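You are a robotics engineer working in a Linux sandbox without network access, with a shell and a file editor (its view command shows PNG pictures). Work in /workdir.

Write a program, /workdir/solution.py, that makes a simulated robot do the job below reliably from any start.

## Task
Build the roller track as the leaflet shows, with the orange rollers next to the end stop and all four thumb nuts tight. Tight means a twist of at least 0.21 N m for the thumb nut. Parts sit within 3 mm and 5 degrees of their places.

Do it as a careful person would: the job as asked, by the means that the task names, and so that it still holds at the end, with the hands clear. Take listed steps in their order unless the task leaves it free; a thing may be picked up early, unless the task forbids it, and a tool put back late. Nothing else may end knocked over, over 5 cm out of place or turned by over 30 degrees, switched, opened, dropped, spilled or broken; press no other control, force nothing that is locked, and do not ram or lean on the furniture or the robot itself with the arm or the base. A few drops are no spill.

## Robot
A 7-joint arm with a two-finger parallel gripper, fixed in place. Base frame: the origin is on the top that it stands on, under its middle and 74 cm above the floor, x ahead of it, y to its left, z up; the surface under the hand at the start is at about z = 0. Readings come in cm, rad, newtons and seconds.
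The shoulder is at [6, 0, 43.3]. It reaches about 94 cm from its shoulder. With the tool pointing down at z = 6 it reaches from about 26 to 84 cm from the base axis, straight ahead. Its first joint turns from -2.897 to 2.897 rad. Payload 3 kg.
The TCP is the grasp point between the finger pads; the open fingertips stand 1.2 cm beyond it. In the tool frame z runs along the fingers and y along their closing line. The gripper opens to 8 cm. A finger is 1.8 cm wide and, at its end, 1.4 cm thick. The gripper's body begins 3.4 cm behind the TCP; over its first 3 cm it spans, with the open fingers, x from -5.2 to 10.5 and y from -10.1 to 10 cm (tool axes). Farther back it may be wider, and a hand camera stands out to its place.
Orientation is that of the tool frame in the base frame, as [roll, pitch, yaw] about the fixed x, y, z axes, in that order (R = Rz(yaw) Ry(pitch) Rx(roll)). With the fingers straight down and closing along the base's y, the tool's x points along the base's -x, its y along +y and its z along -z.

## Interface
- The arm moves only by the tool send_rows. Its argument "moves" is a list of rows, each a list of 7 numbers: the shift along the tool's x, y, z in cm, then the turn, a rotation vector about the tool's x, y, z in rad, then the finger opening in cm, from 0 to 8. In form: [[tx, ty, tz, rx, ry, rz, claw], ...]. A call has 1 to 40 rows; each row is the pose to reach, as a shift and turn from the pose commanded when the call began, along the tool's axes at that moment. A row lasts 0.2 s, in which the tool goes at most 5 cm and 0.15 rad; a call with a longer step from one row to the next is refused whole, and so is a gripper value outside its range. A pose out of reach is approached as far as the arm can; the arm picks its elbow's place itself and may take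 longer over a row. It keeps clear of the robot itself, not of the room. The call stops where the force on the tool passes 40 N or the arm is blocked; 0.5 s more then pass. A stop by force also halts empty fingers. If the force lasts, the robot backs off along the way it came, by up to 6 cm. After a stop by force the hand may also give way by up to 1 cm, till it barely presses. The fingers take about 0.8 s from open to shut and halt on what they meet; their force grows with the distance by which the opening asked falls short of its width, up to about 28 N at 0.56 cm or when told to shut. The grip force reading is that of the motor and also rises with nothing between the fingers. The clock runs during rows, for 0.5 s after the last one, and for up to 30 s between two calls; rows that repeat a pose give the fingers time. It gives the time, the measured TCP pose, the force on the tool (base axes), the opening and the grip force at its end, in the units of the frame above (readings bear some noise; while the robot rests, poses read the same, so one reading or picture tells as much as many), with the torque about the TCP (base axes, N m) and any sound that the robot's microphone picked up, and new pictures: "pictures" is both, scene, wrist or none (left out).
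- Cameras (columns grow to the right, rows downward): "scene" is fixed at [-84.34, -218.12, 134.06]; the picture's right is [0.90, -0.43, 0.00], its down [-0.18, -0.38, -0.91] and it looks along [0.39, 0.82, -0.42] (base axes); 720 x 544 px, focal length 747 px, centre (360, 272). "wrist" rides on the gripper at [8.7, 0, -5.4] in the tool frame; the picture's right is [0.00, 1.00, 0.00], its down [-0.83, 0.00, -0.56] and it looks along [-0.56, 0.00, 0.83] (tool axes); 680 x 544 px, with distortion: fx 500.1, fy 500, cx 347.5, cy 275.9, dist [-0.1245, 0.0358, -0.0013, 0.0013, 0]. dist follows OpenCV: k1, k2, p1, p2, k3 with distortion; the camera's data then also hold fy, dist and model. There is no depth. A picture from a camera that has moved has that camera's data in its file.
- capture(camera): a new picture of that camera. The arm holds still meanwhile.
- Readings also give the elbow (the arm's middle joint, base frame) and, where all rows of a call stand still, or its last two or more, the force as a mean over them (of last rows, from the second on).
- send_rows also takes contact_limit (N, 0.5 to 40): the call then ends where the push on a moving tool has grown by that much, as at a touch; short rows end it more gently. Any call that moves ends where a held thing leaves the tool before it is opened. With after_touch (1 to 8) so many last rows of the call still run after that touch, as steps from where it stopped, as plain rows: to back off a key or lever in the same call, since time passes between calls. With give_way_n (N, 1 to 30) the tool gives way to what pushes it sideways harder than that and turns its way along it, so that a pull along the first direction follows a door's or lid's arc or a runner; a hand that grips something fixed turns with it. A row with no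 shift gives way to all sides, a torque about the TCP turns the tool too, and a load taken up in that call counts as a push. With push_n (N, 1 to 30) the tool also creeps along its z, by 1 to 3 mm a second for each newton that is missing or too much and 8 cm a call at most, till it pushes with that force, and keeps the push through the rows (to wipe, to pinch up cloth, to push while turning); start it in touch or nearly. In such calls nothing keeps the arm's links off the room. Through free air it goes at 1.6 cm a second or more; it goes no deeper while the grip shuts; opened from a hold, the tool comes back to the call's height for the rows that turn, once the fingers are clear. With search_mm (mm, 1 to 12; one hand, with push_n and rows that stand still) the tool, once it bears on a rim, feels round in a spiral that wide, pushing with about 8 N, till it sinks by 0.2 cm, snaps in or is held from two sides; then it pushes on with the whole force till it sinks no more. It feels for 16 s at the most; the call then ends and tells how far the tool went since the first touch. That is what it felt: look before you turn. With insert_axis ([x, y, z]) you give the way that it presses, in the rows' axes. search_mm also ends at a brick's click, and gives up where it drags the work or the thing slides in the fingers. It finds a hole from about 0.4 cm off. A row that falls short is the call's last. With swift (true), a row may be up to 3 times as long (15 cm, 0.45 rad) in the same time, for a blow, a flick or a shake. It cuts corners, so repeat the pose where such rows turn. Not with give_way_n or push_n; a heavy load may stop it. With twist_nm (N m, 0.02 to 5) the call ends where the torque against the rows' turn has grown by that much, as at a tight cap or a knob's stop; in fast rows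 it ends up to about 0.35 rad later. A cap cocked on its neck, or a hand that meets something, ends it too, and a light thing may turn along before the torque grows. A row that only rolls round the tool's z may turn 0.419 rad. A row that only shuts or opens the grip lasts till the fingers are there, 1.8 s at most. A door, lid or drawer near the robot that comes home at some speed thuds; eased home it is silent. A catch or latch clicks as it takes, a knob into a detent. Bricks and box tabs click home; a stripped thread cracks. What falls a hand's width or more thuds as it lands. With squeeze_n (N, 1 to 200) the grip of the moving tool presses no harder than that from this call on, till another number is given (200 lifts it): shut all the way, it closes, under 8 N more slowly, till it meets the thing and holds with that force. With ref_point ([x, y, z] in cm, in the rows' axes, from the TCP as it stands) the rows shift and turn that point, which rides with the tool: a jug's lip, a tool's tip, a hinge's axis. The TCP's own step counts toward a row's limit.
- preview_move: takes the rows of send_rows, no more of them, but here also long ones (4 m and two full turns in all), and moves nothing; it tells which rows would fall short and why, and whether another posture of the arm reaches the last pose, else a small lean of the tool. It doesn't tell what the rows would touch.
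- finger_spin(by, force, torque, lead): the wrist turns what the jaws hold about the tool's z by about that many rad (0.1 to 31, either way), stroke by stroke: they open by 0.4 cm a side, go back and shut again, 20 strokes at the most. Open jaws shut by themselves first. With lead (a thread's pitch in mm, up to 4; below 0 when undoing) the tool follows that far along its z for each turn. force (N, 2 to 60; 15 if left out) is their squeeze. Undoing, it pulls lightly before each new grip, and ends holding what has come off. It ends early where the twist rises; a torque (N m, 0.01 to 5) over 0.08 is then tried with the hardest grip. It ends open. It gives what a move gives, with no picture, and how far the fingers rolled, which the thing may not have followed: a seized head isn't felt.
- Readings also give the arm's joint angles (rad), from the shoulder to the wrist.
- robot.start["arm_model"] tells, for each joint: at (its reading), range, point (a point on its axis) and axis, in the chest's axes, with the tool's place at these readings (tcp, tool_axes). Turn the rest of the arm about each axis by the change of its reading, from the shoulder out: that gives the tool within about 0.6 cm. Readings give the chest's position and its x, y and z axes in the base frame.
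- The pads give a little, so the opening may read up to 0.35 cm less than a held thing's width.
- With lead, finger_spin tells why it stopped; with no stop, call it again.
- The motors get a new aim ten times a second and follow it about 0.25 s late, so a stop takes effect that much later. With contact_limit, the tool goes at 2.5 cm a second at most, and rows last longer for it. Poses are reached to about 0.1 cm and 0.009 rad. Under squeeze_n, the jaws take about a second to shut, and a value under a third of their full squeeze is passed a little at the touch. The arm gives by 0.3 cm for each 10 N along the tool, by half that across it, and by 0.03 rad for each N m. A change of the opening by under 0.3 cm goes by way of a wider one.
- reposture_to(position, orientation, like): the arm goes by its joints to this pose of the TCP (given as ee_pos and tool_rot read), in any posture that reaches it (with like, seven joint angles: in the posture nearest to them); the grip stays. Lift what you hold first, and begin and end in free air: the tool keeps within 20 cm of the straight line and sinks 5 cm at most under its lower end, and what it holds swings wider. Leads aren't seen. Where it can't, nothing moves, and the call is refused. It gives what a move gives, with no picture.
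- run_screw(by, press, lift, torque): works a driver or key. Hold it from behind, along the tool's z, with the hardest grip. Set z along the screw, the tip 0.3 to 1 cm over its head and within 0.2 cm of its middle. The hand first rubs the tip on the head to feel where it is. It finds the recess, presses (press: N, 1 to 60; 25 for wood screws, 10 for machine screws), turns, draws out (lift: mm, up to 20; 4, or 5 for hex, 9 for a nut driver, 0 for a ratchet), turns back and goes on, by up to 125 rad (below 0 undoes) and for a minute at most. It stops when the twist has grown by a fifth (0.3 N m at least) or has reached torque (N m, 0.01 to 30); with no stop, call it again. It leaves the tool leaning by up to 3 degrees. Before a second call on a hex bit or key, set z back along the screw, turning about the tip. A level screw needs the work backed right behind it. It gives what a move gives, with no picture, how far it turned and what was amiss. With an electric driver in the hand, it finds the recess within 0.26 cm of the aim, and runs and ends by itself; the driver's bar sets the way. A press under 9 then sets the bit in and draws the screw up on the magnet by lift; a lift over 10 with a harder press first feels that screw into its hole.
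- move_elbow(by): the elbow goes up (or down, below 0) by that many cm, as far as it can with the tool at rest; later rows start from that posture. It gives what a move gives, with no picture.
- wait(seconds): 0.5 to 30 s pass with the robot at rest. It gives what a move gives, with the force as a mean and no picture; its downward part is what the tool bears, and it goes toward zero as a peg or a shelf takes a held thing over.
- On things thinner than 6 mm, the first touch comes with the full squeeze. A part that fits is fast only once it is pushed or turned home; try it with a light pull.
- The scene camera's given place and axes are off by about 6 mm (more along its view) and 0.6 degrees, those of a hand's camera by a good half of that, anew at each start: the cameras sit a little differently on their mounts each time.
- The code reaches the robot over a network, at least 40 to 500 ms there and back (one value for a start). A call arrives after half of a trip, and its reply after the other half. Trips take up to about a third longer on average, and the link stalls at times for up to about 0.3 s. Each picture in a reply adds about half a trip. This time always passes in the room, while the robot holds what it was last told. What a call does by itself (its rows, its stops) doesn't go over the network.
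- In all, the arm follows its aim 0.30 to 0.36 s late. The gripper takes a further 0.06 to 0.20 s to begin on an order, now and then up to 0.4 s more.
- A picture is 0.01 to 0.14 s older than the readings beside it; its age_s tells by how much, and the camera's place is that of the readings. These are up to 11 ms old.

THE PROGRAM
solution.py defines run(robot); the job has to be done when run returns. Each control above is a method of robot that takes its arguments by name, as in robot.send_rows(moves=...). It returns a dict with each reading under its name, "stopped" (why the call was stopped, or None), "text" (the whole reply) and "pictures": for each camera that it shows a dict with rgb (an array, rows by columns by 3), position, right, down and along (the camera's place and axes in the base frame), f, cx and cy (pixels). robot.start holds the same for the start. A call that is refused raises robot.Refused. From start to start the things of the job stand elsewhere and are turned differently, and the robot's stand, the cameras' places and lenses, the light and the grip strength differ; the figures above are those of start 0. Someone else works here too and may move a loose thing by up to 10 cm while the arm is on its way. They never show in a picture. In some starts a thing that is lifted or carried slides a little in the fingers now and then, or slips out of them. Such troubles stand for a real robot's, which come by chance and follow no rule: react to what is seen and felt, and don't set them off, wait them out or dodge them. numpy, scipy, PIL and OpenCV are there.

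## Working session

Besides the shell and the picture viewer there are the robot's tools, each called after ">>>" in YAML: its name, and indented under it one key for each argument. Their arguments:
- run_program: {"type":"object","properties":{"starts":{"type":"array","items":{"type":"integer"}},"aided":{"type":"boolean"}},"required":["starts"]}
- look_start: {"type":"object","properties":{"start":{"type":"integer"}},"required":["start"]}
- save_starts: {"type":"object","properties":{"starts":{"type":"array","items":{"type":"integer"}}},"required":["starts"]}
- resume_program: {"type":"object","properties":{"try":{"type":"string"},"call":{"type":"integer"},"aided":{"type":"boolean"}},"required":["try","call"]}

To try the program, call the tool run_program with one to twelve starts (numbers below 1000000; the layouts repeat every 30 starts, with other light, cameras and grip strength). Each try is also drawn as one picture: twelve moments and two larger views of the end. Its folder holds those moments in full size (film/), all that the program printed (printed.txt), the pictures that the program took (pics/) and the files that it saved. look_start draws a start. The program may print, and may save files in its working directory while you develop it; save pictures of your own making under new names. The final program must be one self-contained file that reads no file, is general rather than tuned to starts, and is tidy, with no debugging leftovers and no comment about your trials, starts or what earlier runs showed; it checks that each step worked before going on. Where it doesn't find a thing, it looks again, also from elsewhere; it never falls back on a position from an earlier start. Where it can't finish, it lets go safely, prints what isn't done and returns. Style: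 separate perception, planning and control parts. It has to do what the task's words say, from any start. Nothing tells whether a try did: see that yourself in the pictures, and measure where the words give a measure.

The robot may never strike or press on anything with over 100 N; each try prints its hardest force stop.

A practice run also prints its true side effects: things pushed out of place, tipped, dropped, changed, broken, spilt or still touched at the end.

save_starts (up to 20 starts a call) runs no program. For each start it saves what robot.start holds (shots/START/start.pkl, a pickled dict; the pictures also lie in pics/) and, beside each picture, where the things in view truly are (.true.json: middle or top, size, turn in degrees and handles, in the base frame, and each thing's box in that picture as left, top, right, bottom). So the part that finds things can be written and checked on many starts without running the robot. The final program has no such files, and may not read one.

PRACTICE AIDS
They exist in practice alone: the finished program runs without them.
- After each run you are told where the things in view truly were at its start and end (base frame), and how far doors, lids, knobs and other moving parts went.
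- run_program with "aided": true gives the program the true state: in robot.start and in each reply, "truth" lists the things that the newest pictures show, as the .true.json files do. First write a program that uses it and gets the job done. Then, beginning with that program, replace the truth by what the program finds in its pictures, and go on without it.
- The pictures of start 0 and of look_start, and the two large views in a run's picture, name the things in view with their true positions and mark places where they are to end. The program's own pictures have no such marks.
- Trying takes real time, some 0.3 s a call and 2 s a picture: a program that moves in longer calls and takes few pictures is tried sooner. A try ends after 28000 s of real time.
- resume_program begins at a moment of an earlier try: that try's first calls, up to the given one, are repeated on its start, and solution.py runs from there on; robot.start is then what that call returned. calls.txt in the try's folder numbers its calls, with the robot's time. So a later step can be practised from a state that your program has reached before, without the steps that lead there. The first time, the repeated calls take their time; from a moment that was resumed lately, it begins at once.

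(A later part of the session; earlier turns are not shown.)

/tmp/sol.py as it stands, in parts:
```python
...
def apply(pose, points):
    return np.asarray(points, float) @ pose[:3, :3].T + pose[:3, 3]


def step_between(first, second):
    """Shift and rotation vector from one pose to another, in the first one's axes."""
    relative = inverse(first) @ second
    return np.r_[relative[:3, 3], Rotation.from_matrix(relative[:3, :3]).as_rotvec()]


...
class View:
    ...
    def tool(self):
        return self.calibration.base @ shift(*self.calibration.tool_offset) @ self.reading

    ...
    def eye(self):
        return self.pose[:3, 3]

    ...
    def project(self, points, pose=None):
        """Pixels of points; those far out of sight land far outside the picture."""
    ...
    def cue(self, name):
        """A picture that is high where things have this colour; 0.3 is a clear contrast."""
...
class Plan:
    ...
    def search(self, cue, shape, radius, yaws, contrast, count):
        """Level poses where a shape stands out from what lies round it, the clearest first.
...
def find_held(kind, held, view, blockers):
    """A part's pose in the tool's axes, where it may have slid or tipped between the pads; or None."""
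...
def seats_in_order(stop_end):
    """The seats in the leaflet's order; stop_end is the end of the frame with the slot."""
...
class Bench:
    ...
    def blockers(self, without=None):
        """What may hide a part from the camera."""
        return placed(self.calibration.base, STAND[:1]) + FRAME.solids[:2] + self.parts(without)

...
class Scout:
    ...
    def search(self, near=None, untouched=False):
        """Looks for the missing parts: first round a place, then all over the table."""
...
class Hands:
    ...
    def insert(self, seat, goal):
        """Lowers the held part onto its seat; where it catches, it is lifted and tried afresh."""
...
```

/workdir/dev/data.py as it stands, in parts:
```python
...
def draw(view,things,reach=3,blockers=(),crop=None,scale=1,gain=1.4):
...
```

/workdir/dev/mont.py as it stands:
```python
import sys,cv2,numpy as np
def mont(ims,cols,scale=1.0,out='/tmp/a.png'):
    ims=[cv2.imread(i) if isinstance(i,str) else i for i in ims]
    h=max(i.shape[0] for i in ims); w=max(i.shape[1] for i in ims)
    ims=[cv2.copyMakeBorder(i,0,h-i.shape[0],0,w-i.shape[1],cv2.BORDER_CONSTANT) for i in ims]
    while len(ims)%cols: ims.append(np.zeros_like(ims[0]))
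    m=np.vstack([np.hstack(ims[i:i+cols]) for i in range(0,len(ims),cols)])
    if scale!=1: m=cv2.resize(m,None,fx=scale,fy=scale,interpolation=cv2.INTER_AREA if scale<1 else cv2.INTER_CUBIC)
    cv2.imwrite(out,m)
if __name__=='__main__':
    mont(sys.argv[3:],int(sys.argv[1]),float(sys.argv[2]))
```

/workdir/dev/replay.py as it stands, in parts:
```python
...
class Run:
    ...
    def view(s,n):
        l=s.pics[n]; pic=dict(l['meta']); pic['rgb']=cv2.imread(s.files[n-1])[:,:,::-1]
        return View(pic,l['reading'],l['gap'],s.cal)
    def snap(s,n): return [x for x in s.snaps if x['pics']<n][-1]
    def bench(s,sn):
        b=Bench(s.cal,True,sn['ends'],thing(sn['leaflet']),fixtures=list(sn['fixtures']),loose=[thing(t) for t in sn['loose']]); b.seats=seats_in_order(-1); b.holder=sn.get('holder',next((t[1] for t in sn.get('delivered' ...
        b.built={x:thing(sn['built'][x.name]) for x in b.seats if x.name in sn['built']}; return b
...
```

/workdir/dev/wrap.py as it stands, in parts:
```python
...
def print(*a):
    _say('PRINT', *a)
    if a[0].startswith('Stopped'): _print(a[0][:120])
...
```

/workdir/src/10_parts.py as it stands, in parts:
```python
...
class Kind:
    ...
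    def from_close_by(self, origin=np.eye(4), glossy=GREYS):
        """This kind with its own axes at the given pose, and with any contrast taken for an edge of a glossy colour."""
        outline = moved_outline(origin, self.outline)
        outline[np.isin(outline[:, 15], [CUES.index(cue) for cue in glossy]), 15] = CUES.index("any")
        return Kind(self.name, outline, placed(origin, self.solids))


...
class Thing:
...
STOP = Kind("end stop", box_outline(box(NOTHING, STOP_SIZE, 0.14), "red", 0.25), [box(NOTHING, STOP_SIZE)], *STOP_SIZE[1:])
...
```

```bash
cd /workdir; sed -n 139,200p runs/033_start355/trace.txt | cut -c1-200; sed -n 360,370p runs/033_start355/trace.txt | cut -c1-250
```

```text
[ 443 c247] ADVANCE end stop in its slot
[ 443 c247]  take end sto [-14.49, -34.03, 4.31] y-1.57 s0.91 grip [1.5, 0.0, -1.1, 0.0, 0.0, 0.0] 2.6 -> end stop in its slot
[ 452 c253]   again True p63 d [0.21, -0.05, 0.0, -0.0, 0.0] s0.92 
[ 454 c254]   creep False left [0.03, 0.08, -0.04] F [-0.2, 0.9, 0.3] T [-0.01, -0.04, 0.04]
[ 459 c256]   creep False left [-0.03, 0.04, -0.02] F [-0.5, 0.2, -0.6] T [0.01, -0.01, -0.02]
[ 461 c257]   grip True 0.56 44.9 [-14.51, -35.8, 5.44]
[ 465 c261]   held p64 d [-0.35, 0.0, -0.432, -0.062] 
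[ 473 c265]   held p65 d [0.0, 0.0, 0.0, 0.0] 
[ 482 c267]   creep True left [0.06, 0.0, -2.1] F [-0.1, -0.1, -0.2] T [-0.02, -0.01, 0.0]
[ 482 c268]   held p66 d [0.0, 0.0, 0.0, 0.0] 
[ 485 c270]   held p67 d [0.0, 0.0, 0.0, 0.0] 
[ 494 c272]   creep True left [0.02, 0.04, -2.0] F [0.0, -0.8, -0.2] T [0.01, 0.04, 0.0]
[ 494 c273]   held p68 d [0.0, 0.0, 0.0, 0.0] 
[ 497 c275]   held p69 d [0.0, 0.0, 0.0, 0.0] 
[ 505 c277]   creep True left [0.28, -0.08, -3.09] F [0.0, 0.2, 1.4] T [0.04, -0.1, 0.02]
[ 505 c278]   held p70 d [0.0, 0.0, 0.0, 0.0] 
[ 507 c280]   held p71 d [0.0, 0.0, 0.0, 0.0] 
[ 518 c283]   creep True left [0.07, -0.01, -1.92] F [0.2, 1.2, 0.1] T [0.07, 0.03, 0.04]
[ 518 c284]   held p72 d [0.0, 0.0, 0.0, 0.0] 
[ 520 c286]   held p73 d [0.0, 0.0, 0.0, 0.0] 
[ 530 c288]   creep True left [-0.04, 0.15, -2.0] F [-0.1, -3.5, -0.2] T [-0.09, 0.09, -0.03]
[ 530 c289]   held p74 d [0.0, 0.0, 0.0, 0.0] 
[ 533 c291]   held p75 d [0.0, 0.0, 0.0, 0.0] 
[ 542 c293]   creep True left [0.02, -0.12, -1.99] F [-0.9, 1.1, -0.2] T [0.06, 0.06, 0.02]
[ 542 c294]   held p76 d [0.0, 0.0, 0.0, 0.0] 
[ 545 c296]   held p77 d [-0.183, 0.0, -0.587, -0.011] 
[ 553 c298]   creep True left [0.24, 0.03, -2.81] F [0.8, -0.5, -0.2] T [0.01, -0.12, -0.03]
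[ 553 c299]   held p78 d [0.0, 0.0, 0.0, 0.0] 
[ 556 c301]   held p79 d [0.0, 0.0, 0.0, 0.0] 
[ 566 c305]   creep True left [0.24, 0.0, -2.87] F [0.4, 0.0, 0.5] T [0.01, -0.14, -0.03]
[ 566 c306]   held p80 d [0.0, 0.0, 0.0, 0.0] 
[ 569 c307]   !! insert Trouble the end stop does not go onto its seat
[ 569 c307] PRINT Trouble with the end stop in its slot: the end stop does not go onto its seat.
[ 569 c307]  PUT BACK
[ 570 c308]   steer -ss- [-1.0, 0.3, 0.6, 2.7, -0.8, 0.3, -2.8] [-0.7, 0.4, -0.2, 2.7, -2.4, -0.1, -3.2]
[ 570 c309]   REFUSED reposture_to it found no way there; nothing moved [-1.01, 0.34, 0.63, 2.7, -0.8, 0.31, -2.77] [-0.05, 0.37, -0.81, 2.73, -2.05, -0.23, -3.3]
[ 577 c314]   held p81 d [0.67, 0.0, 1.376, 0.093] 
[ 588 c317]   creep True left [-0.08, -0.0, -0.7] F [0.3, 0.3, 0.9] T [0.11, 0.01, -0.03]
[ 588 c318]   held p82 d [0.0, 0.0, 0.0, 0.0] 
[ 588 c318]   let go at [-14.43, -34.24, 4.7]
[ 591 c320] search ['end stop'] [-14.43, -34.42, 10.63]
[ 591 c320]   steer -ss- [-0.6, 0.4, -0.3, 2.6, -2.5, -0.2, -3.2] [-0.5, -0.2, -0.0, 2.6, -0.3, 1.2, -0.3]
[ 605 c329]   add end sto [-14.47, -34.47, 4.32] y-1.57 s1.00 
[ 605 c329] ADVANCE end stop in its slot
[ 605 c329]  take end sto [-14.47, -34.47, 4.32] y-1.57 s1.00 grip [1.5, 0.0, -1.1, 0.0, 0.0, 0.0] 2.6 -> end stop in its slot
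[ 605 c329]   steer -ss- [-0.4, -0.3, 0.1, 2.7, -0.2, 1.2, -0.2] [-0.6, 0.4, -0.4, 2.5, -2.5, -0.3, -0.0]
[ 617 c333]   again True p86 d [0.12, -0.03, -0.0, 0.0, -0.0] s0.97 
[ 619 c334]   creep False left [-0.03, -0.05, 0.02] F [0.2, -0.4, -0.3] T [-0.01, 0.0, 0.02]
[ 624 c336]   creep False left [0.01, -0.0, -0.02] F [0.1, 0.1, 1.1] T [-0.03, -0.01, -0.02]
[ 627 c337]   grip True 0.58 45.4 [-14.51, -36.09, 5.44]
[ 630 c341]   held p87 d [-0.179, 0.0, -0.486, -0.066] 
[ 630 c341]   steer -s-- [-0.7, 0.5, -0.3, 2.5, -2.4, -0.2, -0.1] [-0.5, 0.4, -0.0, 2.7, -1.6, -0.0, 1.1]
[ 633 c343]   REFUSED reposture_to it found no way there; nothing moved [-0.61, 0.44, -0.39, 2.53, -2.46, -0.26, -0.06] [-0.61, 0.24, 0.19, 2.83, -1.08, 0.02, 0.65]
[ 640 c348]   held p88 d [-0.237, 0.0, -0.397, -0.036] 
[ 653 c351]   creep True left [-0.12, 0.05, -0.24] F [3.7, -2.1, -1.0] T [-0.02, 0.0, -0.01]
[ 653 c352]   held p89 d [0.0, 0.0, 0.0, 0.0] 
[ 653 c352]   add end sto [0.0, -21.7, 5.75] y3.14 s1.00 
[ 653 c352]   let go at [0.13, -21.75, 5.7]
[ 657 c355]   steer -ss- [-0.1, 0.3, -0.4, 2.7, -1.8, -0.2, 1.3] [-0.2, 0.2, 0.0, 2.3, -0.1, 1.2, -0.1]
[ 666 c360]   confirm end stop in its slot True p91 [([0.1, 0.03, -0.08, -0.01, 0.06, 0.0], 0.99), ([-0.09, 0.01, -0.16, -0.01, 0.03, 0.0], 0.99)] 
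[ 676 c368]   confirm end stop in its slot True p95 [([0.18, 0.06, 0.71, 0.0, 0.1, 0.0], 0.99), ([0.05, 0.02, 0.1, -0.0, 0.02, 0.0], 0.99)] 
[ 676 c368] INSPECT []
[1493 c770]   roll 0.09 False z 8.33 tw 0.34 F [0.6, -0.7, -0.4] q7 -3.22
[1494 c771]   roll 0.09 False z 8.33 tw 0.37 F [-0.3, -1.0, 0.5] q7 -3.18
[1496 c772]   roll 0.09 False z 8.33 tw 0.44 F [0.1, 0.0, 2.5] q7 -3.13
[1496 c772]   let go at [-8.75, -16.02, 7.66]
[1499 c775]   confirm thumb nut on the right near stud True p130 [([-0.01, 0.03, 0.01, 0.01, -0.0, -0.0], 0.98)] 
[1499 c775]   steer -ss- [0.3, 0.3, -0.6, 2.7, -2.2, -0.2, -3.0] [-0.0, 0.1, -0.0, 2.3, -0.0, 1.3, -0.0]
[1520 c788]   confirm end stop in its slot True p135 [([0.15, 0.05, 0.71, 0.0, 0.09, 0.0], 0.99), ([0.23, 0.03, 0.49, -0.0, 0.01, 0.0], 0.99), ([0.19, 0.02, 0.07, -0.0, 0.0, 0.0], 0.99)] 
[1520 c788] INSPECT []
[1520 c788] PRINT The roller track is built.
```

```bash
cd /workdir; cat src/20_view.py
```

```text
# =============================================================================
# Perception: pictures and the fitting of outlines to them
# =============================================================================

FINEST_GRAIN = 26  # pixels to the cm


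def camera_pose(picture):
    pose = shift(*picture["position"])
    axes = np.array([picture["right"], picture["down"], picture["along"]]).T
    pose[:3, :3] = Rotation.from_matrix(axes).as_matrix()
    return pose


def sample(image, pixels):
    pixels = np.clip(pixels, -1e4, 1e4).astype(np.float32)
    return cv2.remap(image, pixels[..., 0], pixels[..., 1], cv2.INTER_LINEAR, borderMode=cv2.BORDER_REPLICATE)


def hidden(eye, points, solids, margin=0.0):
    """Which points lie behind one of the boxes, as seen from the eye."""
    result = np.zeros(points.shape[:-1], bool)
    for pose, half, rounding in solids:
        size = half + 0.7 * rounding + margin
        start = (eye - pose[:3, 3]) @ pose[:3, :3]
        rays = (points - eye) @ pose[:3, :3] + 1e-9
        first, second = (-size - start) / rays, (size - start) / rays
        enter, leave = np.minimum(first, second).max(-1), np.maximum(first, second).min(-1)
        result |= (enter < leave) & (enter < 1) & (leave > 0)
    return result


@dataclass
class Calibration:
    """Where the robot stands, and how its hand camera is off in place and colour."""
    base: np.ndarray = field(default_factory=lambda: np.eye(4))
    camera: np.ndarray = field(default_factory=lambda: np.eye(4))
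    tool_offset: np.ndarray = field(default_factory=lambda: np.zeros(3))
    cast: np.ndarray = field(default_factory=lambda: np.zeros(2))


class View:
    """A picture of the hand camera, with the reading of the tool that goes with it."""

    def __init__(self, picture, reading, opening, calibration):
        self.rgb = cv2.GaussianBlur(picture["rgb"].astype(np.float32), (0, 0), 0.7)
        self.told, self.reading, self.opening = camera_pose(picture), reading, opening
        self.calibration = calibration
        self.focal = np.array([picture["f"], picture.get("fy", picture["f"])])
        self.centre = np.array([picture["cx"], picture["cy"]])
        self.distortion = np.array(picture.get("dist", np.zeros(5)))
        self._cues = {}

    @property
    def pose(self):
        return self.calibration.base @ self.told @ self.calibration.camera

    @property
    def tool(self):
        return self.calibration.base @ shift(*self.calibration.tool_offset) @ self.reading

    @property
    def eye(self):
        return self.pose[:3, 3]

    def suited_to(self, place, grain=FINEST_GRAIN):
        """This view, made coarser if the place is so near that edges would look blunt."""
        factor = np.linalg.norm(place - self.eye) * grain / self.focal[0]
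        if factor > 0.8:
            return self
        view = copy.copy(self)
        view.rgb = cv2.resize(self.rgb, None, fx=factor, fy=factor, interpolation=cv2.INTER_AREA)
        view.focal, view.centre, view._cues = self.focal * factor, (self.centre + 0.5) * factor - 0.5, {}
        return view

    def project(self, points, pose=None):
        """Pixels of points; those far out of sight land far outside the picture."""
        local = apply(inverse(self.pose if pose is None else pose), points)
        x, y = np.moveaxis(local[..., :2] / np.maximum(local[..., 2:], 1e-3), -1, 0)
        k1, k2, p1, p2, k3 = self.distortion
        square = np.minimum(x * x + y * y, 1.5)
        gain = 1 + square * (k1 + square * (k2 + square * k3))
        x, y = (x * gain + 2 * p1 * x * y + p2 * (square + 2 * x * x),
                y * gain + 2 * p2 * x * y + p1 * (square + 2 * y * y))
        return np.stack([x, y], -1) * self.focal + self.centre

    def shows(self, points, blockers=(), border=4):
        pixels = self.project(points)
        inside = ((pixels > border) & (pixels < np.array(self.rgb.shape[1::-1]) - 1 - border)).all(-1)
        inside[inside] = ~hidden(self.eye, points[inside], [*placed(self.tool, fingers(self.opening)), *blockers], 0.12)
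        return inside

    def covers(self, thing, blockers):
        """The share of a thing that is in sight."""
        return self.shows(apply(thing.pose, thing.kind.outline[::7, :3]), blockers).mean()

    def chroma(self):
        """The logarithms of red over green and of green over blue."""
        logs = np.log(cv2.GaussianBlur(self.rgb, (0, 0), 0.8) + 2)
        return logs[..., :2] - logs[..., 1:]

    def cue(self, name):
        """A picture that is high where things have this colour; 0.3 is a clear contrast."""
        key = (name, *self.calibration.cast)
        if key not in self._cues:
            self._cues = dict(list(self._cues.items())[-3:])
            rg, gb = np.moveaxis(self.chroma() - self.calibration.cast.astype(np.float32), -1, 0)
            light = np.log(self.rgb.max(-1) + 2)
            tint = np.minimum(np.abs(rg + gb + 0.2), 0.8)
            self._cues[key] = {
                "blue": lambda: np.clip(-rg - gb, 0.0, 0.7),
                "yellow": lambda: np.clip(gb - np.abs(rg), 0.0, 0.9),
                "red": lambda: np.clip(rg - np.abs(gb), 0.1, 1.0),
                "orange": lambda: np.clip(np.minimum(rg, gb), 0.2, 0.7) * 2,
                "steel": lambda: light - 0.6 * tint,
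                "black": lambda: -light - 0.8 * tint,
                "seam": lambda: -light,
                "light": lambda: light,
                "grey": lambda: -tint,
                "warm": lambda: rg + gb,
                "any": lambda: 0.7 * np.log(self.rgb + 6),
            }[name]()
        return self._cues[key]

    def edges(self, outline, pose, reach, blockers):
        """Looks across a part's outline for the edges that belong to it.

        Returns the samples that are in sight, their normals in the picture,
        the pixels found, and whether there was an edge.
        """
        rows = moved_outline(pose, outline)
        sight = self.eye - rows[:, :3]
        sight /= np.linalg.norm(sight, axis=1, keepdims=True)
        facing = [np.sum(rows[:, k:k + 3] * sight, 1) for k in (9, 12)]
        keep = np.where(rows[:, 12:15].any(1), (facing[0] > 0) != (facing[1] > 0), facing[0] > 0.2)
        bulges = np.cross(rows[:, 3:6], sight)
        bulges *= np.sign(np.sum(bulges * rows[:, 6:9], 1, keepdims=True)) / (np.linalg.norm(bulges, axis=1, keepdims=True) + 1e-9)
        rows[:, :3] += rows[:, 16:] * bulges
        keep[keep] = self.shows(rows[keep, :3] + 0.4 * sight[keep], blockers)
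        rows = rows[keep]
        if not len(rows):
            return rows, np.zeros((0, 2)), np.zeros((0, 2)), np.zeros(0, bool)
        pixels = self.project(rows[:, :3])
        normals = (self.project(rows[:, :3] + 0.01 * rows[:, 3:6]) - pixels)[:, ::-1] * [1, -1]
        normals *= np.sign(np.sum(normals * (self.project(rows[:, :3] + 0.01 * rows[:, 6:9]) - pixels), 1))[:, None]
        normals /= np.linalg.norm(normals, axis=1, keepdims=True) + 1e-12
        lines = pixels[:, None] + np.arange(-reach - 3, reach + 4)[:, None] * normals[:, None]
        offsets = np.arange(-reach, reach + 1)
        drops = np.zeros((len(rows), len(offsets)))
        for index in np.unique(rows[:, 15]):
            chosen = rows[:, 15] == index
            profiles = sample(self.cue(CUES[int(index)]), lines[chosen])
            drop = ndimage.correlate1d(profiles, np.array([1, 1, 1, 0, -1, -1, -1]) / 3, axis=1)[:, 3:-3]
            drops[chosen] = drop if drop.ndim == 2 else np.linalg.norm(drop, axis=2)
        best = np.argmax(drops * (1 - 0.4 * np.abs(offsets) / reach), 1)
        found = drops[np.arange(len(best)), best] > 0.13
        pixels = pixels + offsets[best, None] * normals
        return moved_outline(inverse(pose), rows), normals, pixels + self._half_way(pixels, normals)[:, None] * normals, found

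    def _half_way(self, pixels, normals):
        """How far along the normals the colour is half way between inside and outside."""
        colours = sample(self.rgb, pixels[:, None] + np.arange(-3, 4)[:, None] * normals[:, None])
        contrast = colours[:, :1] - colours[:, -1:]
        shares = np.sum((colours - colours[:, -1:]) * contrast, 2) / (np.sum(contrast ** 2, 2) + 1e-6)
        return np.clip(shares, 0, 1).sum(1) - 3.5


def fit(kind, pose, views, leeway, reach=12, blockers=(), camera_leeway=None):
    """Fits a part's outline to the views, starting from a rough pose.

    leeway tells how far the pose may be off along and about the part's own axes;
    with camera_leeway the camera's place on its mount is corrected as well.
    The result's support is the share of the outline that lies on an edge; each of its colours counts alike.
    """
    scales = np.r_[leeway, np.zeros(6) if camera_leeway is None else camera_leeway]
    free = np.flatnonzero(scales)
    calibration, values = views[0].calibration, np.zeros(12)
    mount = calibration.camera

    def misses(trial):
        part, camera = pose @ nudge(trial[:6]), mount @ nudge(trial[6:])
        return np.concatenate([
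            np.sum((view.project(apply(part, rows[:, :3]), calibration.base @ view.told @ camera) - pixels) * normals, 1)
            for view, (rows, normals, pixels, _) in zip(views, matches)])

    for window in (reach, reach, (reach + 3) // 2, (reach + 8) // 4, 3, 3):
        matches = [view.edges(kind.outline, pose @ nudge(values[:6]), window, blockers) for view in views]
        found = np.concatenate([match[3] for match in matches])
        if found.sum() < 8:
            return Thing(kind, pose, 0.0)
        errors = misses(values)
        slopes = np.array([(misses(values + 1e-4 * np.eye(12)[k]) - errors) / 1e-4 for k in free]).T * scales[free]
        step = np.zeros(len(free))
        for tolerance in np.geomspace(window, max(0.6, window / 6), 5):
            weights = found / (1 + ((errors + slopes @ step) / tolerance) ** 2) ** 2 / 2
            step = -np.linalg.solve(slopes.T @ (slopes * weights[:, None]) + np.eye(len(free)),
                                    slopes.T @ (weights * errors) + values[free] / scales[free])
        values[free] += step * scales[free]
        calibration.camera = mount @ nudge(values[6:])
    hits = found & (np.abs(misses(values)) < 1.8)
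    cues = np.concatenate([match[0][:, 15] for match in matches])
    groups = [hits[cues == cue] for cue in np.unique(cues)]
    support = np.average([group.mean() for group in groups], weights=[min(len(group), 15) for group in groups])
    return Thing(kind, pose @ nudge(values[:6]), float(support))


def best_fit(kind, pose, steps, views, leeway, reach, blockers):
    """The best of the fits that start from a rough pose, and from a few steps away from it."""
    rough = Thing(kind, pose, 0.0)
    views = [view for view in views if view.covers(rough, blockers) > 0.08]
    best = fit(kind, pose, views, leeway, reach, blockers) if views else rough
    for step in steps:
        if views and best.support < 0.83:
            other = fit(kind, pose @ nudge(step), views, leeway, reach, blockers)
            best = other if other.support > best.support + 0.04 else best
    return best


def either_way(axis, amount):
    return [side * amount * np.eye(6)[axis] for side in (-1, 1)]


class Plan:
    """The views of a level surface, merged into a map."""

    def __init__(self, views, xs, ys, height, cell=0.3, blockers=()):
        self.origin, self.cell, self.height = np.array([xs[0], ys[0]]), cell, height
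        x, y = np.meshgrid(np.arange(*xs, cell), np.arange(*ys, cell))
        points = np.dstack([x, y, np.full_like(x, height)])
        self.layers = []
        for view in views:
            steepness = (view.eye[2] - height) / np.linalg.norm(view.eye - points, axis=2)
            self.layers.append((view, view.project(points), view.shows(points, blockers) * steepness ** 10))
        self.seen = sum(weight for _, _, weight in self.layers) > 0

    def image(self, cue):
        total = sum(sample(view.cue(cue), pixels) * weight for view, pixels, weight in self.layers)
        return (total / (sum(weight for _, _, weight in self.layers) + 1e-12)).astype(np.float32)

    def search(self, cue, shape, radius, yaws, contrast, count):
        """Level poses where a shape stands out from what lies round it, the clearest first.

        shape(x, y) gives a mask of the part and masks of its surroundings.
        """
        image, seen = self.image(cue), self.seen.astype(np.float32)
        steps = np.arange(-int(radius / self.cell), int(radius / self.cell) + 1) * self.cell
        x, y = np.meshgrid(steps, steps)
        best, best_yaw = np.full(image.shape, -1.0), np.zeros(image.shape)
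        for yaw in yaws:
            means, shares = [], []
            for mask in shape(x * np.cos(yaw) + y * np.sin(yaw), y * np.cos(yaw) - x * np.sin(yaw)):
                kernel = (mask / mask.sum()).astype(np.float32)
                shares.append(cv2.filter2D(seen, -1, kernel, borderType=cv2.BORDER_CONSTANT))
                means.append(cv2.filter2D(image, -1, kernel, borderType=cv2.BORDER_CONSTANT) / (shares[-1] + 1e-4))
            around = np.where(np.array(shares[1:]) > 0.2, means[1:], means[0])
            score = (means[0] - (around.max(0) + around.mean(0)) / 2) * np.clip(shares[0] * 2 - 0.6, 0, 1)
            best_yaw[score > best] = yaw
            best = np.maximum(best, score)
        peaks = np.argwhere((best == ndimage.maximum_filter(best, int(2.0 / self.cell) | 1)) & (best > contrast))
        peaks = sorted(peaks, key=lambda peak: -best[tuple(peak)])[:count]
        return [level(*(self.origin + peak[::-1] * self.cell), self.height, best_yaw[tuple(peak)]) for peak in peaks]
```

```bash
cd /workdir; cat dev/data.py | head -50; cat > /tmp/a1.py <<'E'
import sys; sys.path.insert(0,'/workdir/dev')
from replay import *
R=Run('033_start355')
ims=[]
for n in (89,90,91,92,95,135):
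    v=R.view(n)
    seat=seats_in_order(-1)[9]
    ims.append(draw(v,[Thing(STOP,seat.pose)]))
    print(n, v.eye.round(1))
ims=[cv2.resize(np.asarray(i),(560,448)) for i in ims]
cv2.imwrite('/tmp/m.png',np.vstack([np.hstack(ims[:3]),np.hstack(ims[3:])]))
E
python3 /tmp/a1.py
```

```text
import sys,pickle,glob,os,time
import numpy as np
np.set_printoptions(precision=2,suppress=True,linewidth=170)
src=''.join(open(f).read() for f in sorted(glob.glob('/workdir/src/*.py')))
open('/tmp/sol.py','w').write(src); sys.path.insert(0,'/tmp'); sys.path.insert(0,'/workdir/dev')
from sol import *
from mont import mont
RUNS=sorted(glob.glob('/workdir/runs/01[45]_start*'),key=lambda r:int(r.split('start')[1]))
def pose_of(o):
    P=shift(*o['ee_pos']); P[:3,:3]=Rotation.from_euler('xyz',o['tool_rot']).as_matrix(); return P
def load(run):
    D=pickle.load(open(run+'/log.pkl','rb')); cal=Calibration()
    V={l['name']:View(l['pic'],pose_of(l['o']),8.0,cal) for l in D['log']}
    T={}
    for l in D['log']:
        for t in l['truth']: T[(t['name'],tuple(np.round(np.array(t['centre'])/2)))]=t
    U=[]
    for t in T.values():
        if not any(u['name']==t['name'] and np.linalg.norm(np.array(u['centre'])-t['centre'])<0.5 for u in U): U.append(t)
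    return V,cal,D['F'],U,D['start']
def draw(view,things,reach=3,blockers=(),crop=None,scale=1,gain=1.4):
    im=np.clip(view.rgb[:,:,::-1]*gain,0,255).astype(np.uint8); im=cv2.resize(im,None,fx=scale,fy=scale,interpolation=cv2.INTER_CUBIC)
    for t in things:
        P,n,px,f=view.edges(t.kind.outline,t.pose,reach,blockers)
        if not len(P): continue
        P=P[:,:3]
        uv=view.project(apply(t.pose,P)); e=np.abs(((px-uv)*n).sum(1))
        for u,ok,ee in zip(uv,f,e): cv2.circle(im,tuple(np.round((u+.5)*scale-.5).astype(int)),1,(0,255,0) if ok and ee<1.8 else (0,0,255),-1)
    if crop: x,y,w,h=[int(c*scale) for c in crop]; im=im[y:y+h,x:x+w]
    return im
def setup(run):
    V,cal,F,U,st=load(run)
    cal.base=inverse(spot_frame([V['first']]))
    hi=[V[k] for k in('mid','right','left','leaf')]
    cal.base=inverse(fit(FRAME,np.eye(4),hi,(1,1,0,0,0,.03),14).pose)@cal.base
    allv=hi+[v for k,v in V.items() if k.startswith('cal')]
    sup=calibrate(allv)
    B=cal.base@shift(*cal.tool_offset)
    for t in U: t['p']=apply(B,t['centre']); t['a']=np.radians(t['yaw'])+heading(B)
    return V,cal,U,st,allv
def compare(things,U,name):
    out=[]
    for t in things:
        c=[u for u in U if name in u['name']]; u=min(c,key=lambda u:np.linalg.norm(u['p']-t.place)); d=t.place-u['p']
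        out.append('%.2f:'%t.support+('(%.2f %.2f %.2f)'%tuple(d) if np.linalg.norm(d)<1.2 else 'X(%.0f %.0f %.0f)'%tuple(t.place)))
    return '%s[%d] '%(name,len([u for u in U if name in u['name']]))+' '.join(out)

def wire(view,im,solids,col=(255,0,255)):
    for sd in solids:
        c=corners(sd)
89 [-11.3 -21.5  11.9]
90 [-12.1 -21.4  17.9]
91 [ -0.1 -21.6  32. ]
92 [ -0.1 -14.8  35.2]
95 [ -0.2 -21.7  31.9]
135 [ -0.1 -21.6  40. ]
```

View /tmp/m.png

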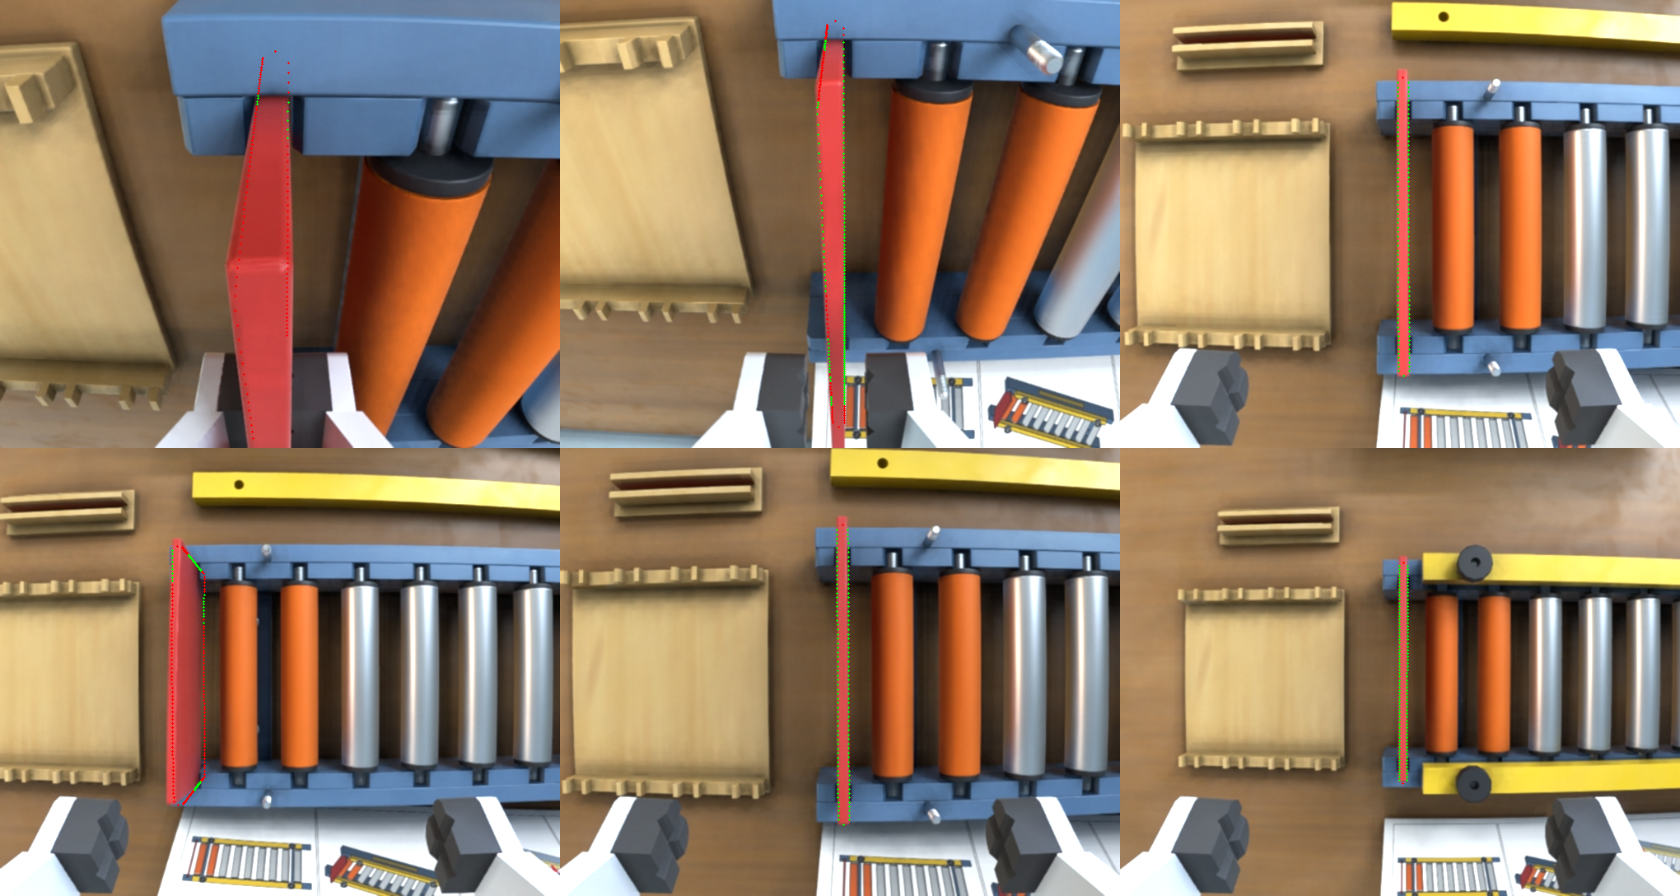

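```bash
cd /workdir; cat > /tmp/a2.py <<'E'
import sys,re,glob
for d in sorted(glob.glob('/workdir/runs/0[23]*_start*')):
    try: L=open(d+'/trace.txt').read().split('\n')
    except: continue
    on=False; out=[]; n=0
    for l in L:
        if ' take ' in l: on='take end sto' in l; n+=on; 
        if on and ' take ' in l: out.append('|T')
        if on and 'held' in l:
            m=re.search(r'held (p\d+) d \[(.*?)\]( err .*)?',l)
            if m and m.group(2)!='0.0, 0.0, 0.0, 0.0': out.append(m.group(1)+'['+m.group(2)+']')
            if not m: out.append('NS')
        if on and 'creep True' in l: out.append('c'+re.search(r'left \[.*?, .*?, (.*?)\]',l).group(1))
        if on and 'slipped' in l and '!!' in l: out.append('SLIP')
    if int(d.split('/')[-1][:3])>=29 and (len(out)>2): print(d[-12:],' '.join(out)[:330])
E
python3 /tmp/a2.py
```

```text
031_start310 |T c-0.29 p75[0.326, 0.0, 0.319, -0.023]
031_start311 |T c-3.72 c-3.16 c-0.26 c-0.51
031_start315 |T c-3.57 c-3.42 c-3.05 c-2.46 c-3.34 c-3.84 c-3.25 p79[-0.296, 0.0, 0.247, 0.076] c-3.71 p81[-0.041, 0.0, 0.105, 0.075] c-0.37 |T c-0.25 c-0.4 c-0.06 c-0.46
031_start317 |T c-0.25 c-0.51
032_start330 |T c-0.29 c0.01 c-0.57
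032_start335 |T c-0.27 c-0.06
032_start336 |T p64[0.492, 0.0, -0.333, 0.029] c-0.18 c-0.51
032_start338 |T c-0.27 c-0.53
032_start339 |T c-0.24 c-0.43
032_start342 |T p64[0.503, 0.0, -1.738, 0.022] p65[-0.826, 0.0, 0.265, 0.22] c-3.11 p66[0.022, 0.0, -0.68, -0.002] c-2.65 p69[0.007, 0.0, 0.661, 0.001] c-3.1 p71[0.006, 0.0, -0.516, 0.001] c-2.8 c-2.82 c-3.56 c-3.59 c-3.66 p81[0.469, 0.0, -0.727, -0.113] c-0.21 |T c-2.77 c-2.7 c-2.67 c-2.59 c-3.94 c-2.56 c-4.2 c-4.15 c-0.45 |T c-0.28
033_start350 |T c-0.25 c-0.12 c-0.47
033_start351 |T c-2.53 c-0.29 c-0.05 c-0.46
033_start352 |T c-3.1 c-0.27
033_start353 |T p64[0.206, 0.0, -1.957, 0.006] c-0.65 p66[-0.125, 0.0, -0.642, -0.011]
033_start355 |T p64[-0.35, 0.0, -0.432, -0.062] c-2.1 c-2.0 c-3.09 c-1.92 c-2.0 c-1.99 p77[-0.183, 0.0, -0.587, -0.011] c-2.81 c-2.87 p81[0.67, 0.0, 1.376, 0.093] c-0.7 |T p87[-0.179, 0.0, -0.486, -0.066] p88[-0.237, 0.0, -0.397, -0.036] c-0.24 c0.0
033_start358 |T c-0.23 c-0.51
033_start359 |T c-0.25 c-0.61
033_start363 |T c-0.25 c-0.02
```

```bash
cd /workdir; cat > /tmp/a1.py <<'E'
import sys; sys.path.insert(0,'/workdir/dev')
from replay import *
R=Run('033_start355')
ims=[]
for n in (64,87,88):
    v=R.view(n); sn=R.snap(n); held=sn['before']
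    r=find_held(STOP,held,v,R.bench(sn).blockers())
    print(n,step_between(held,r))
    ims.append(draw(v,[Thing(STOP.from_close_by(),v.tool@held)],gain=1.0)); ims.append(draw(v,[Thing(STOP,v.tool@r)],gain=1.0))
ims=[i[:,180:520] for i in ims]
cv2.imwrite('/tmp/m.png',np.hstack(ims))
E
python3 /tmp/a1.py
```

```text
64 [-0.35  0.   -0.43  0.   -0.06  0.  ]
87 [-0.18  0.   -0.49  0.   -0.07  0.  ]
88 [-0.24  0.   -0.4   0.   -0.04  0.  ]
```

View /tmp/m.png

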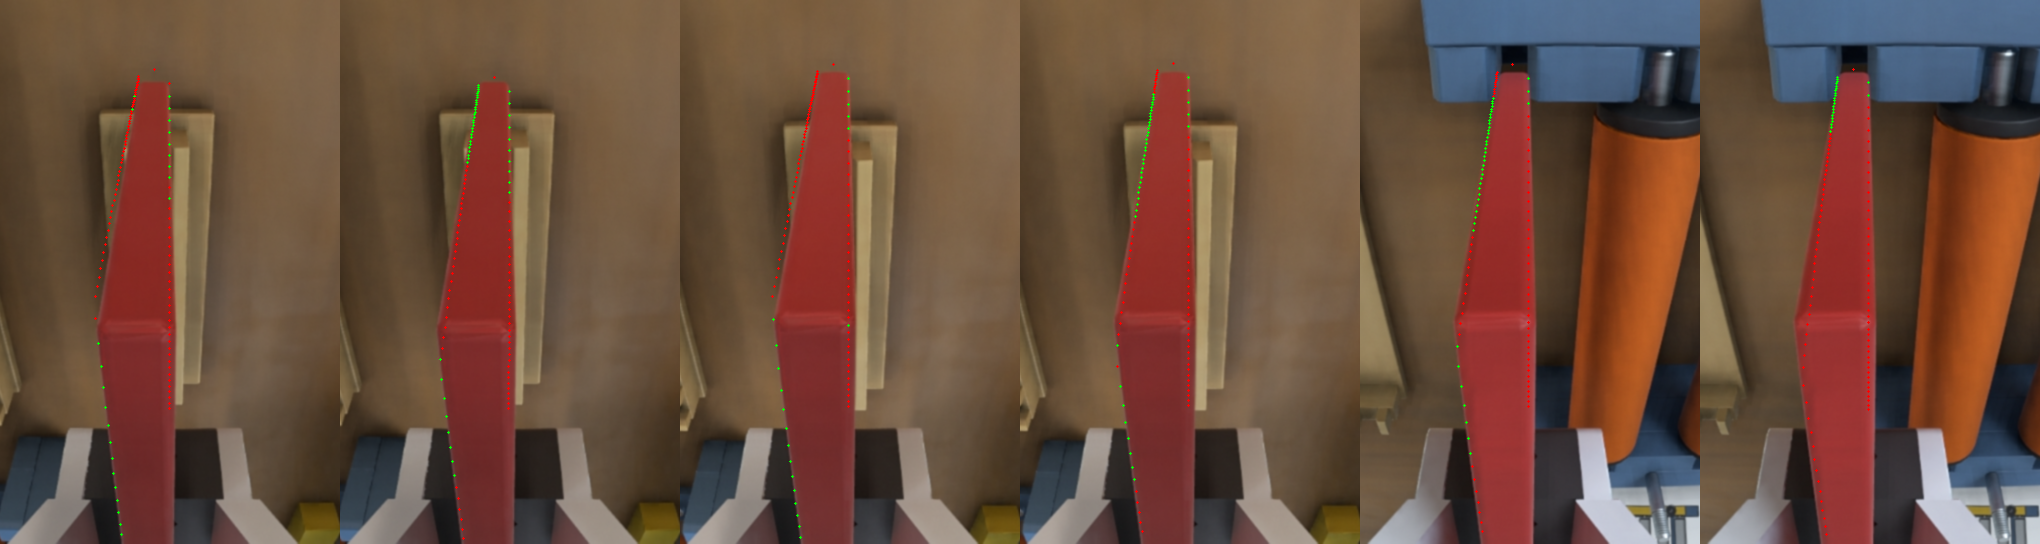

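```bash
cd /workdir; cat > /tmp/a3.py <<'E'
import sys; sys.path.insert(0,'/workdir/dev')
from replay import *
def sil(v):
    m=(v.cue('red')>0.5)
    lab,n=ndimage.label(m)
    c=v.project(apply(v.tool,[[2.0,0,0]]))[0].round().astype(int)
    k=lab[c[1],c[0]]
    return lab==k if k else np.zeros_like(m)
for d in sorted(glob.glob('/workdir/runs/03[123]_start*')):
    R=Run(d); ref=None; out=[]
    for sn in R.snaps:
        if sn['tag']=='advance': ref=None; out.append('|') if 'stop' in sn['seat'] else 0
        if sn['tag']=='held' and sn['kind']=='end stop':
            n=sn['pics']+1; v=R.view(n); s=sil(v)
            if ref is None: ref=s; out.append('p%d(%d)'%(n,s.sum())); continue
            x=ndimage.binary_opening(s^ref,np.ones((4,4))).sum()
            z=(sn['pose']@sn['before'])[2,3]
            out.append('%d%s'%(x,'' if z>8.9 else 'v'))
    print(d[-7:],' '.join(out)[:200],flush=True)
E
timeout 280 python3 /tmp/a3.py
```

```text
tart303 | p72(42451) 948 3378v
tart305 | p66(24557) 179 1446v
tart307 | p73(26199) 571 2098v
tart310 | p73(26362) 741 1731v
tart311 | p64(24782) 210 65 0 303v 0 1845v
tart312 | p66(32713) 1774 2054v
tart313 | p71(25647) 380 2177v
tart315 | p65(27666) 28 16v 16 16v 16 16v 74 223v 80 686v 104 682 797 1361v 1298 3808 4096v 3922v | p88(28755) 572 2252v
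tart316 | p123(38629) 2736 3020v
tart317 | p66(25086) 16 1632v
tart318 | p65(31066) 0 1734v
tart319 | p102(28950) 428 1400v
tart330 | p66(25712) 58 1411v
tart331 | p93(45830) 9965 8909v
tart332 | p64(22606) 31 856v
tart334 | p72(27237) 0 997v
tart335 | p76(31432) 2004 2732v |
tart336 | p64(21954) 20 1426v
tart338 | p65(29463) 505 1987v
tart339 | p73(32424) 0 1314v
tart341 | p69(32543) 733 2476v
tart342 | p64(15417) 2497 3783v 4002 3965v 4117 4367v 4392 3748v 3975 4288v 4281 3905v 3953 3986 3957 4042 3187v 2949v | p87(22792) 123 496v 141 553v 123 702v 217 548v 83 505 367 1134v 100 403 253 399 112v 11
tart343 | p80(35265) 855 2618v
tart344 | p66(33712) 498 1662v
tart350 | p83(32123) 1033 1908v
tart351 | p72(22754) 333 706v 307 1724v
tart352 | p72(26467) 690 927v 297 1249v
tart353 | p64(21572) 1910 2228v
tart354 | p72(31821) 1524 1934v
tart355 | p64(26374) 346 1069v 548 1221v 648 839v 492 1362v 698 1472v 890 1214v 669 1026v 583 747v 485v 336v | p87(27753) 0 1429v
tart356 | p75(30028) 48 1123v
tart357 | p86(26323) 64 1180v
tart358 | p82(27341) 1131 2462v
tart359 | p73(29680) 1013 1581v
tart363 | p74(35965) 987 2959v
tart364 | p73(33136) 0 1167v
```

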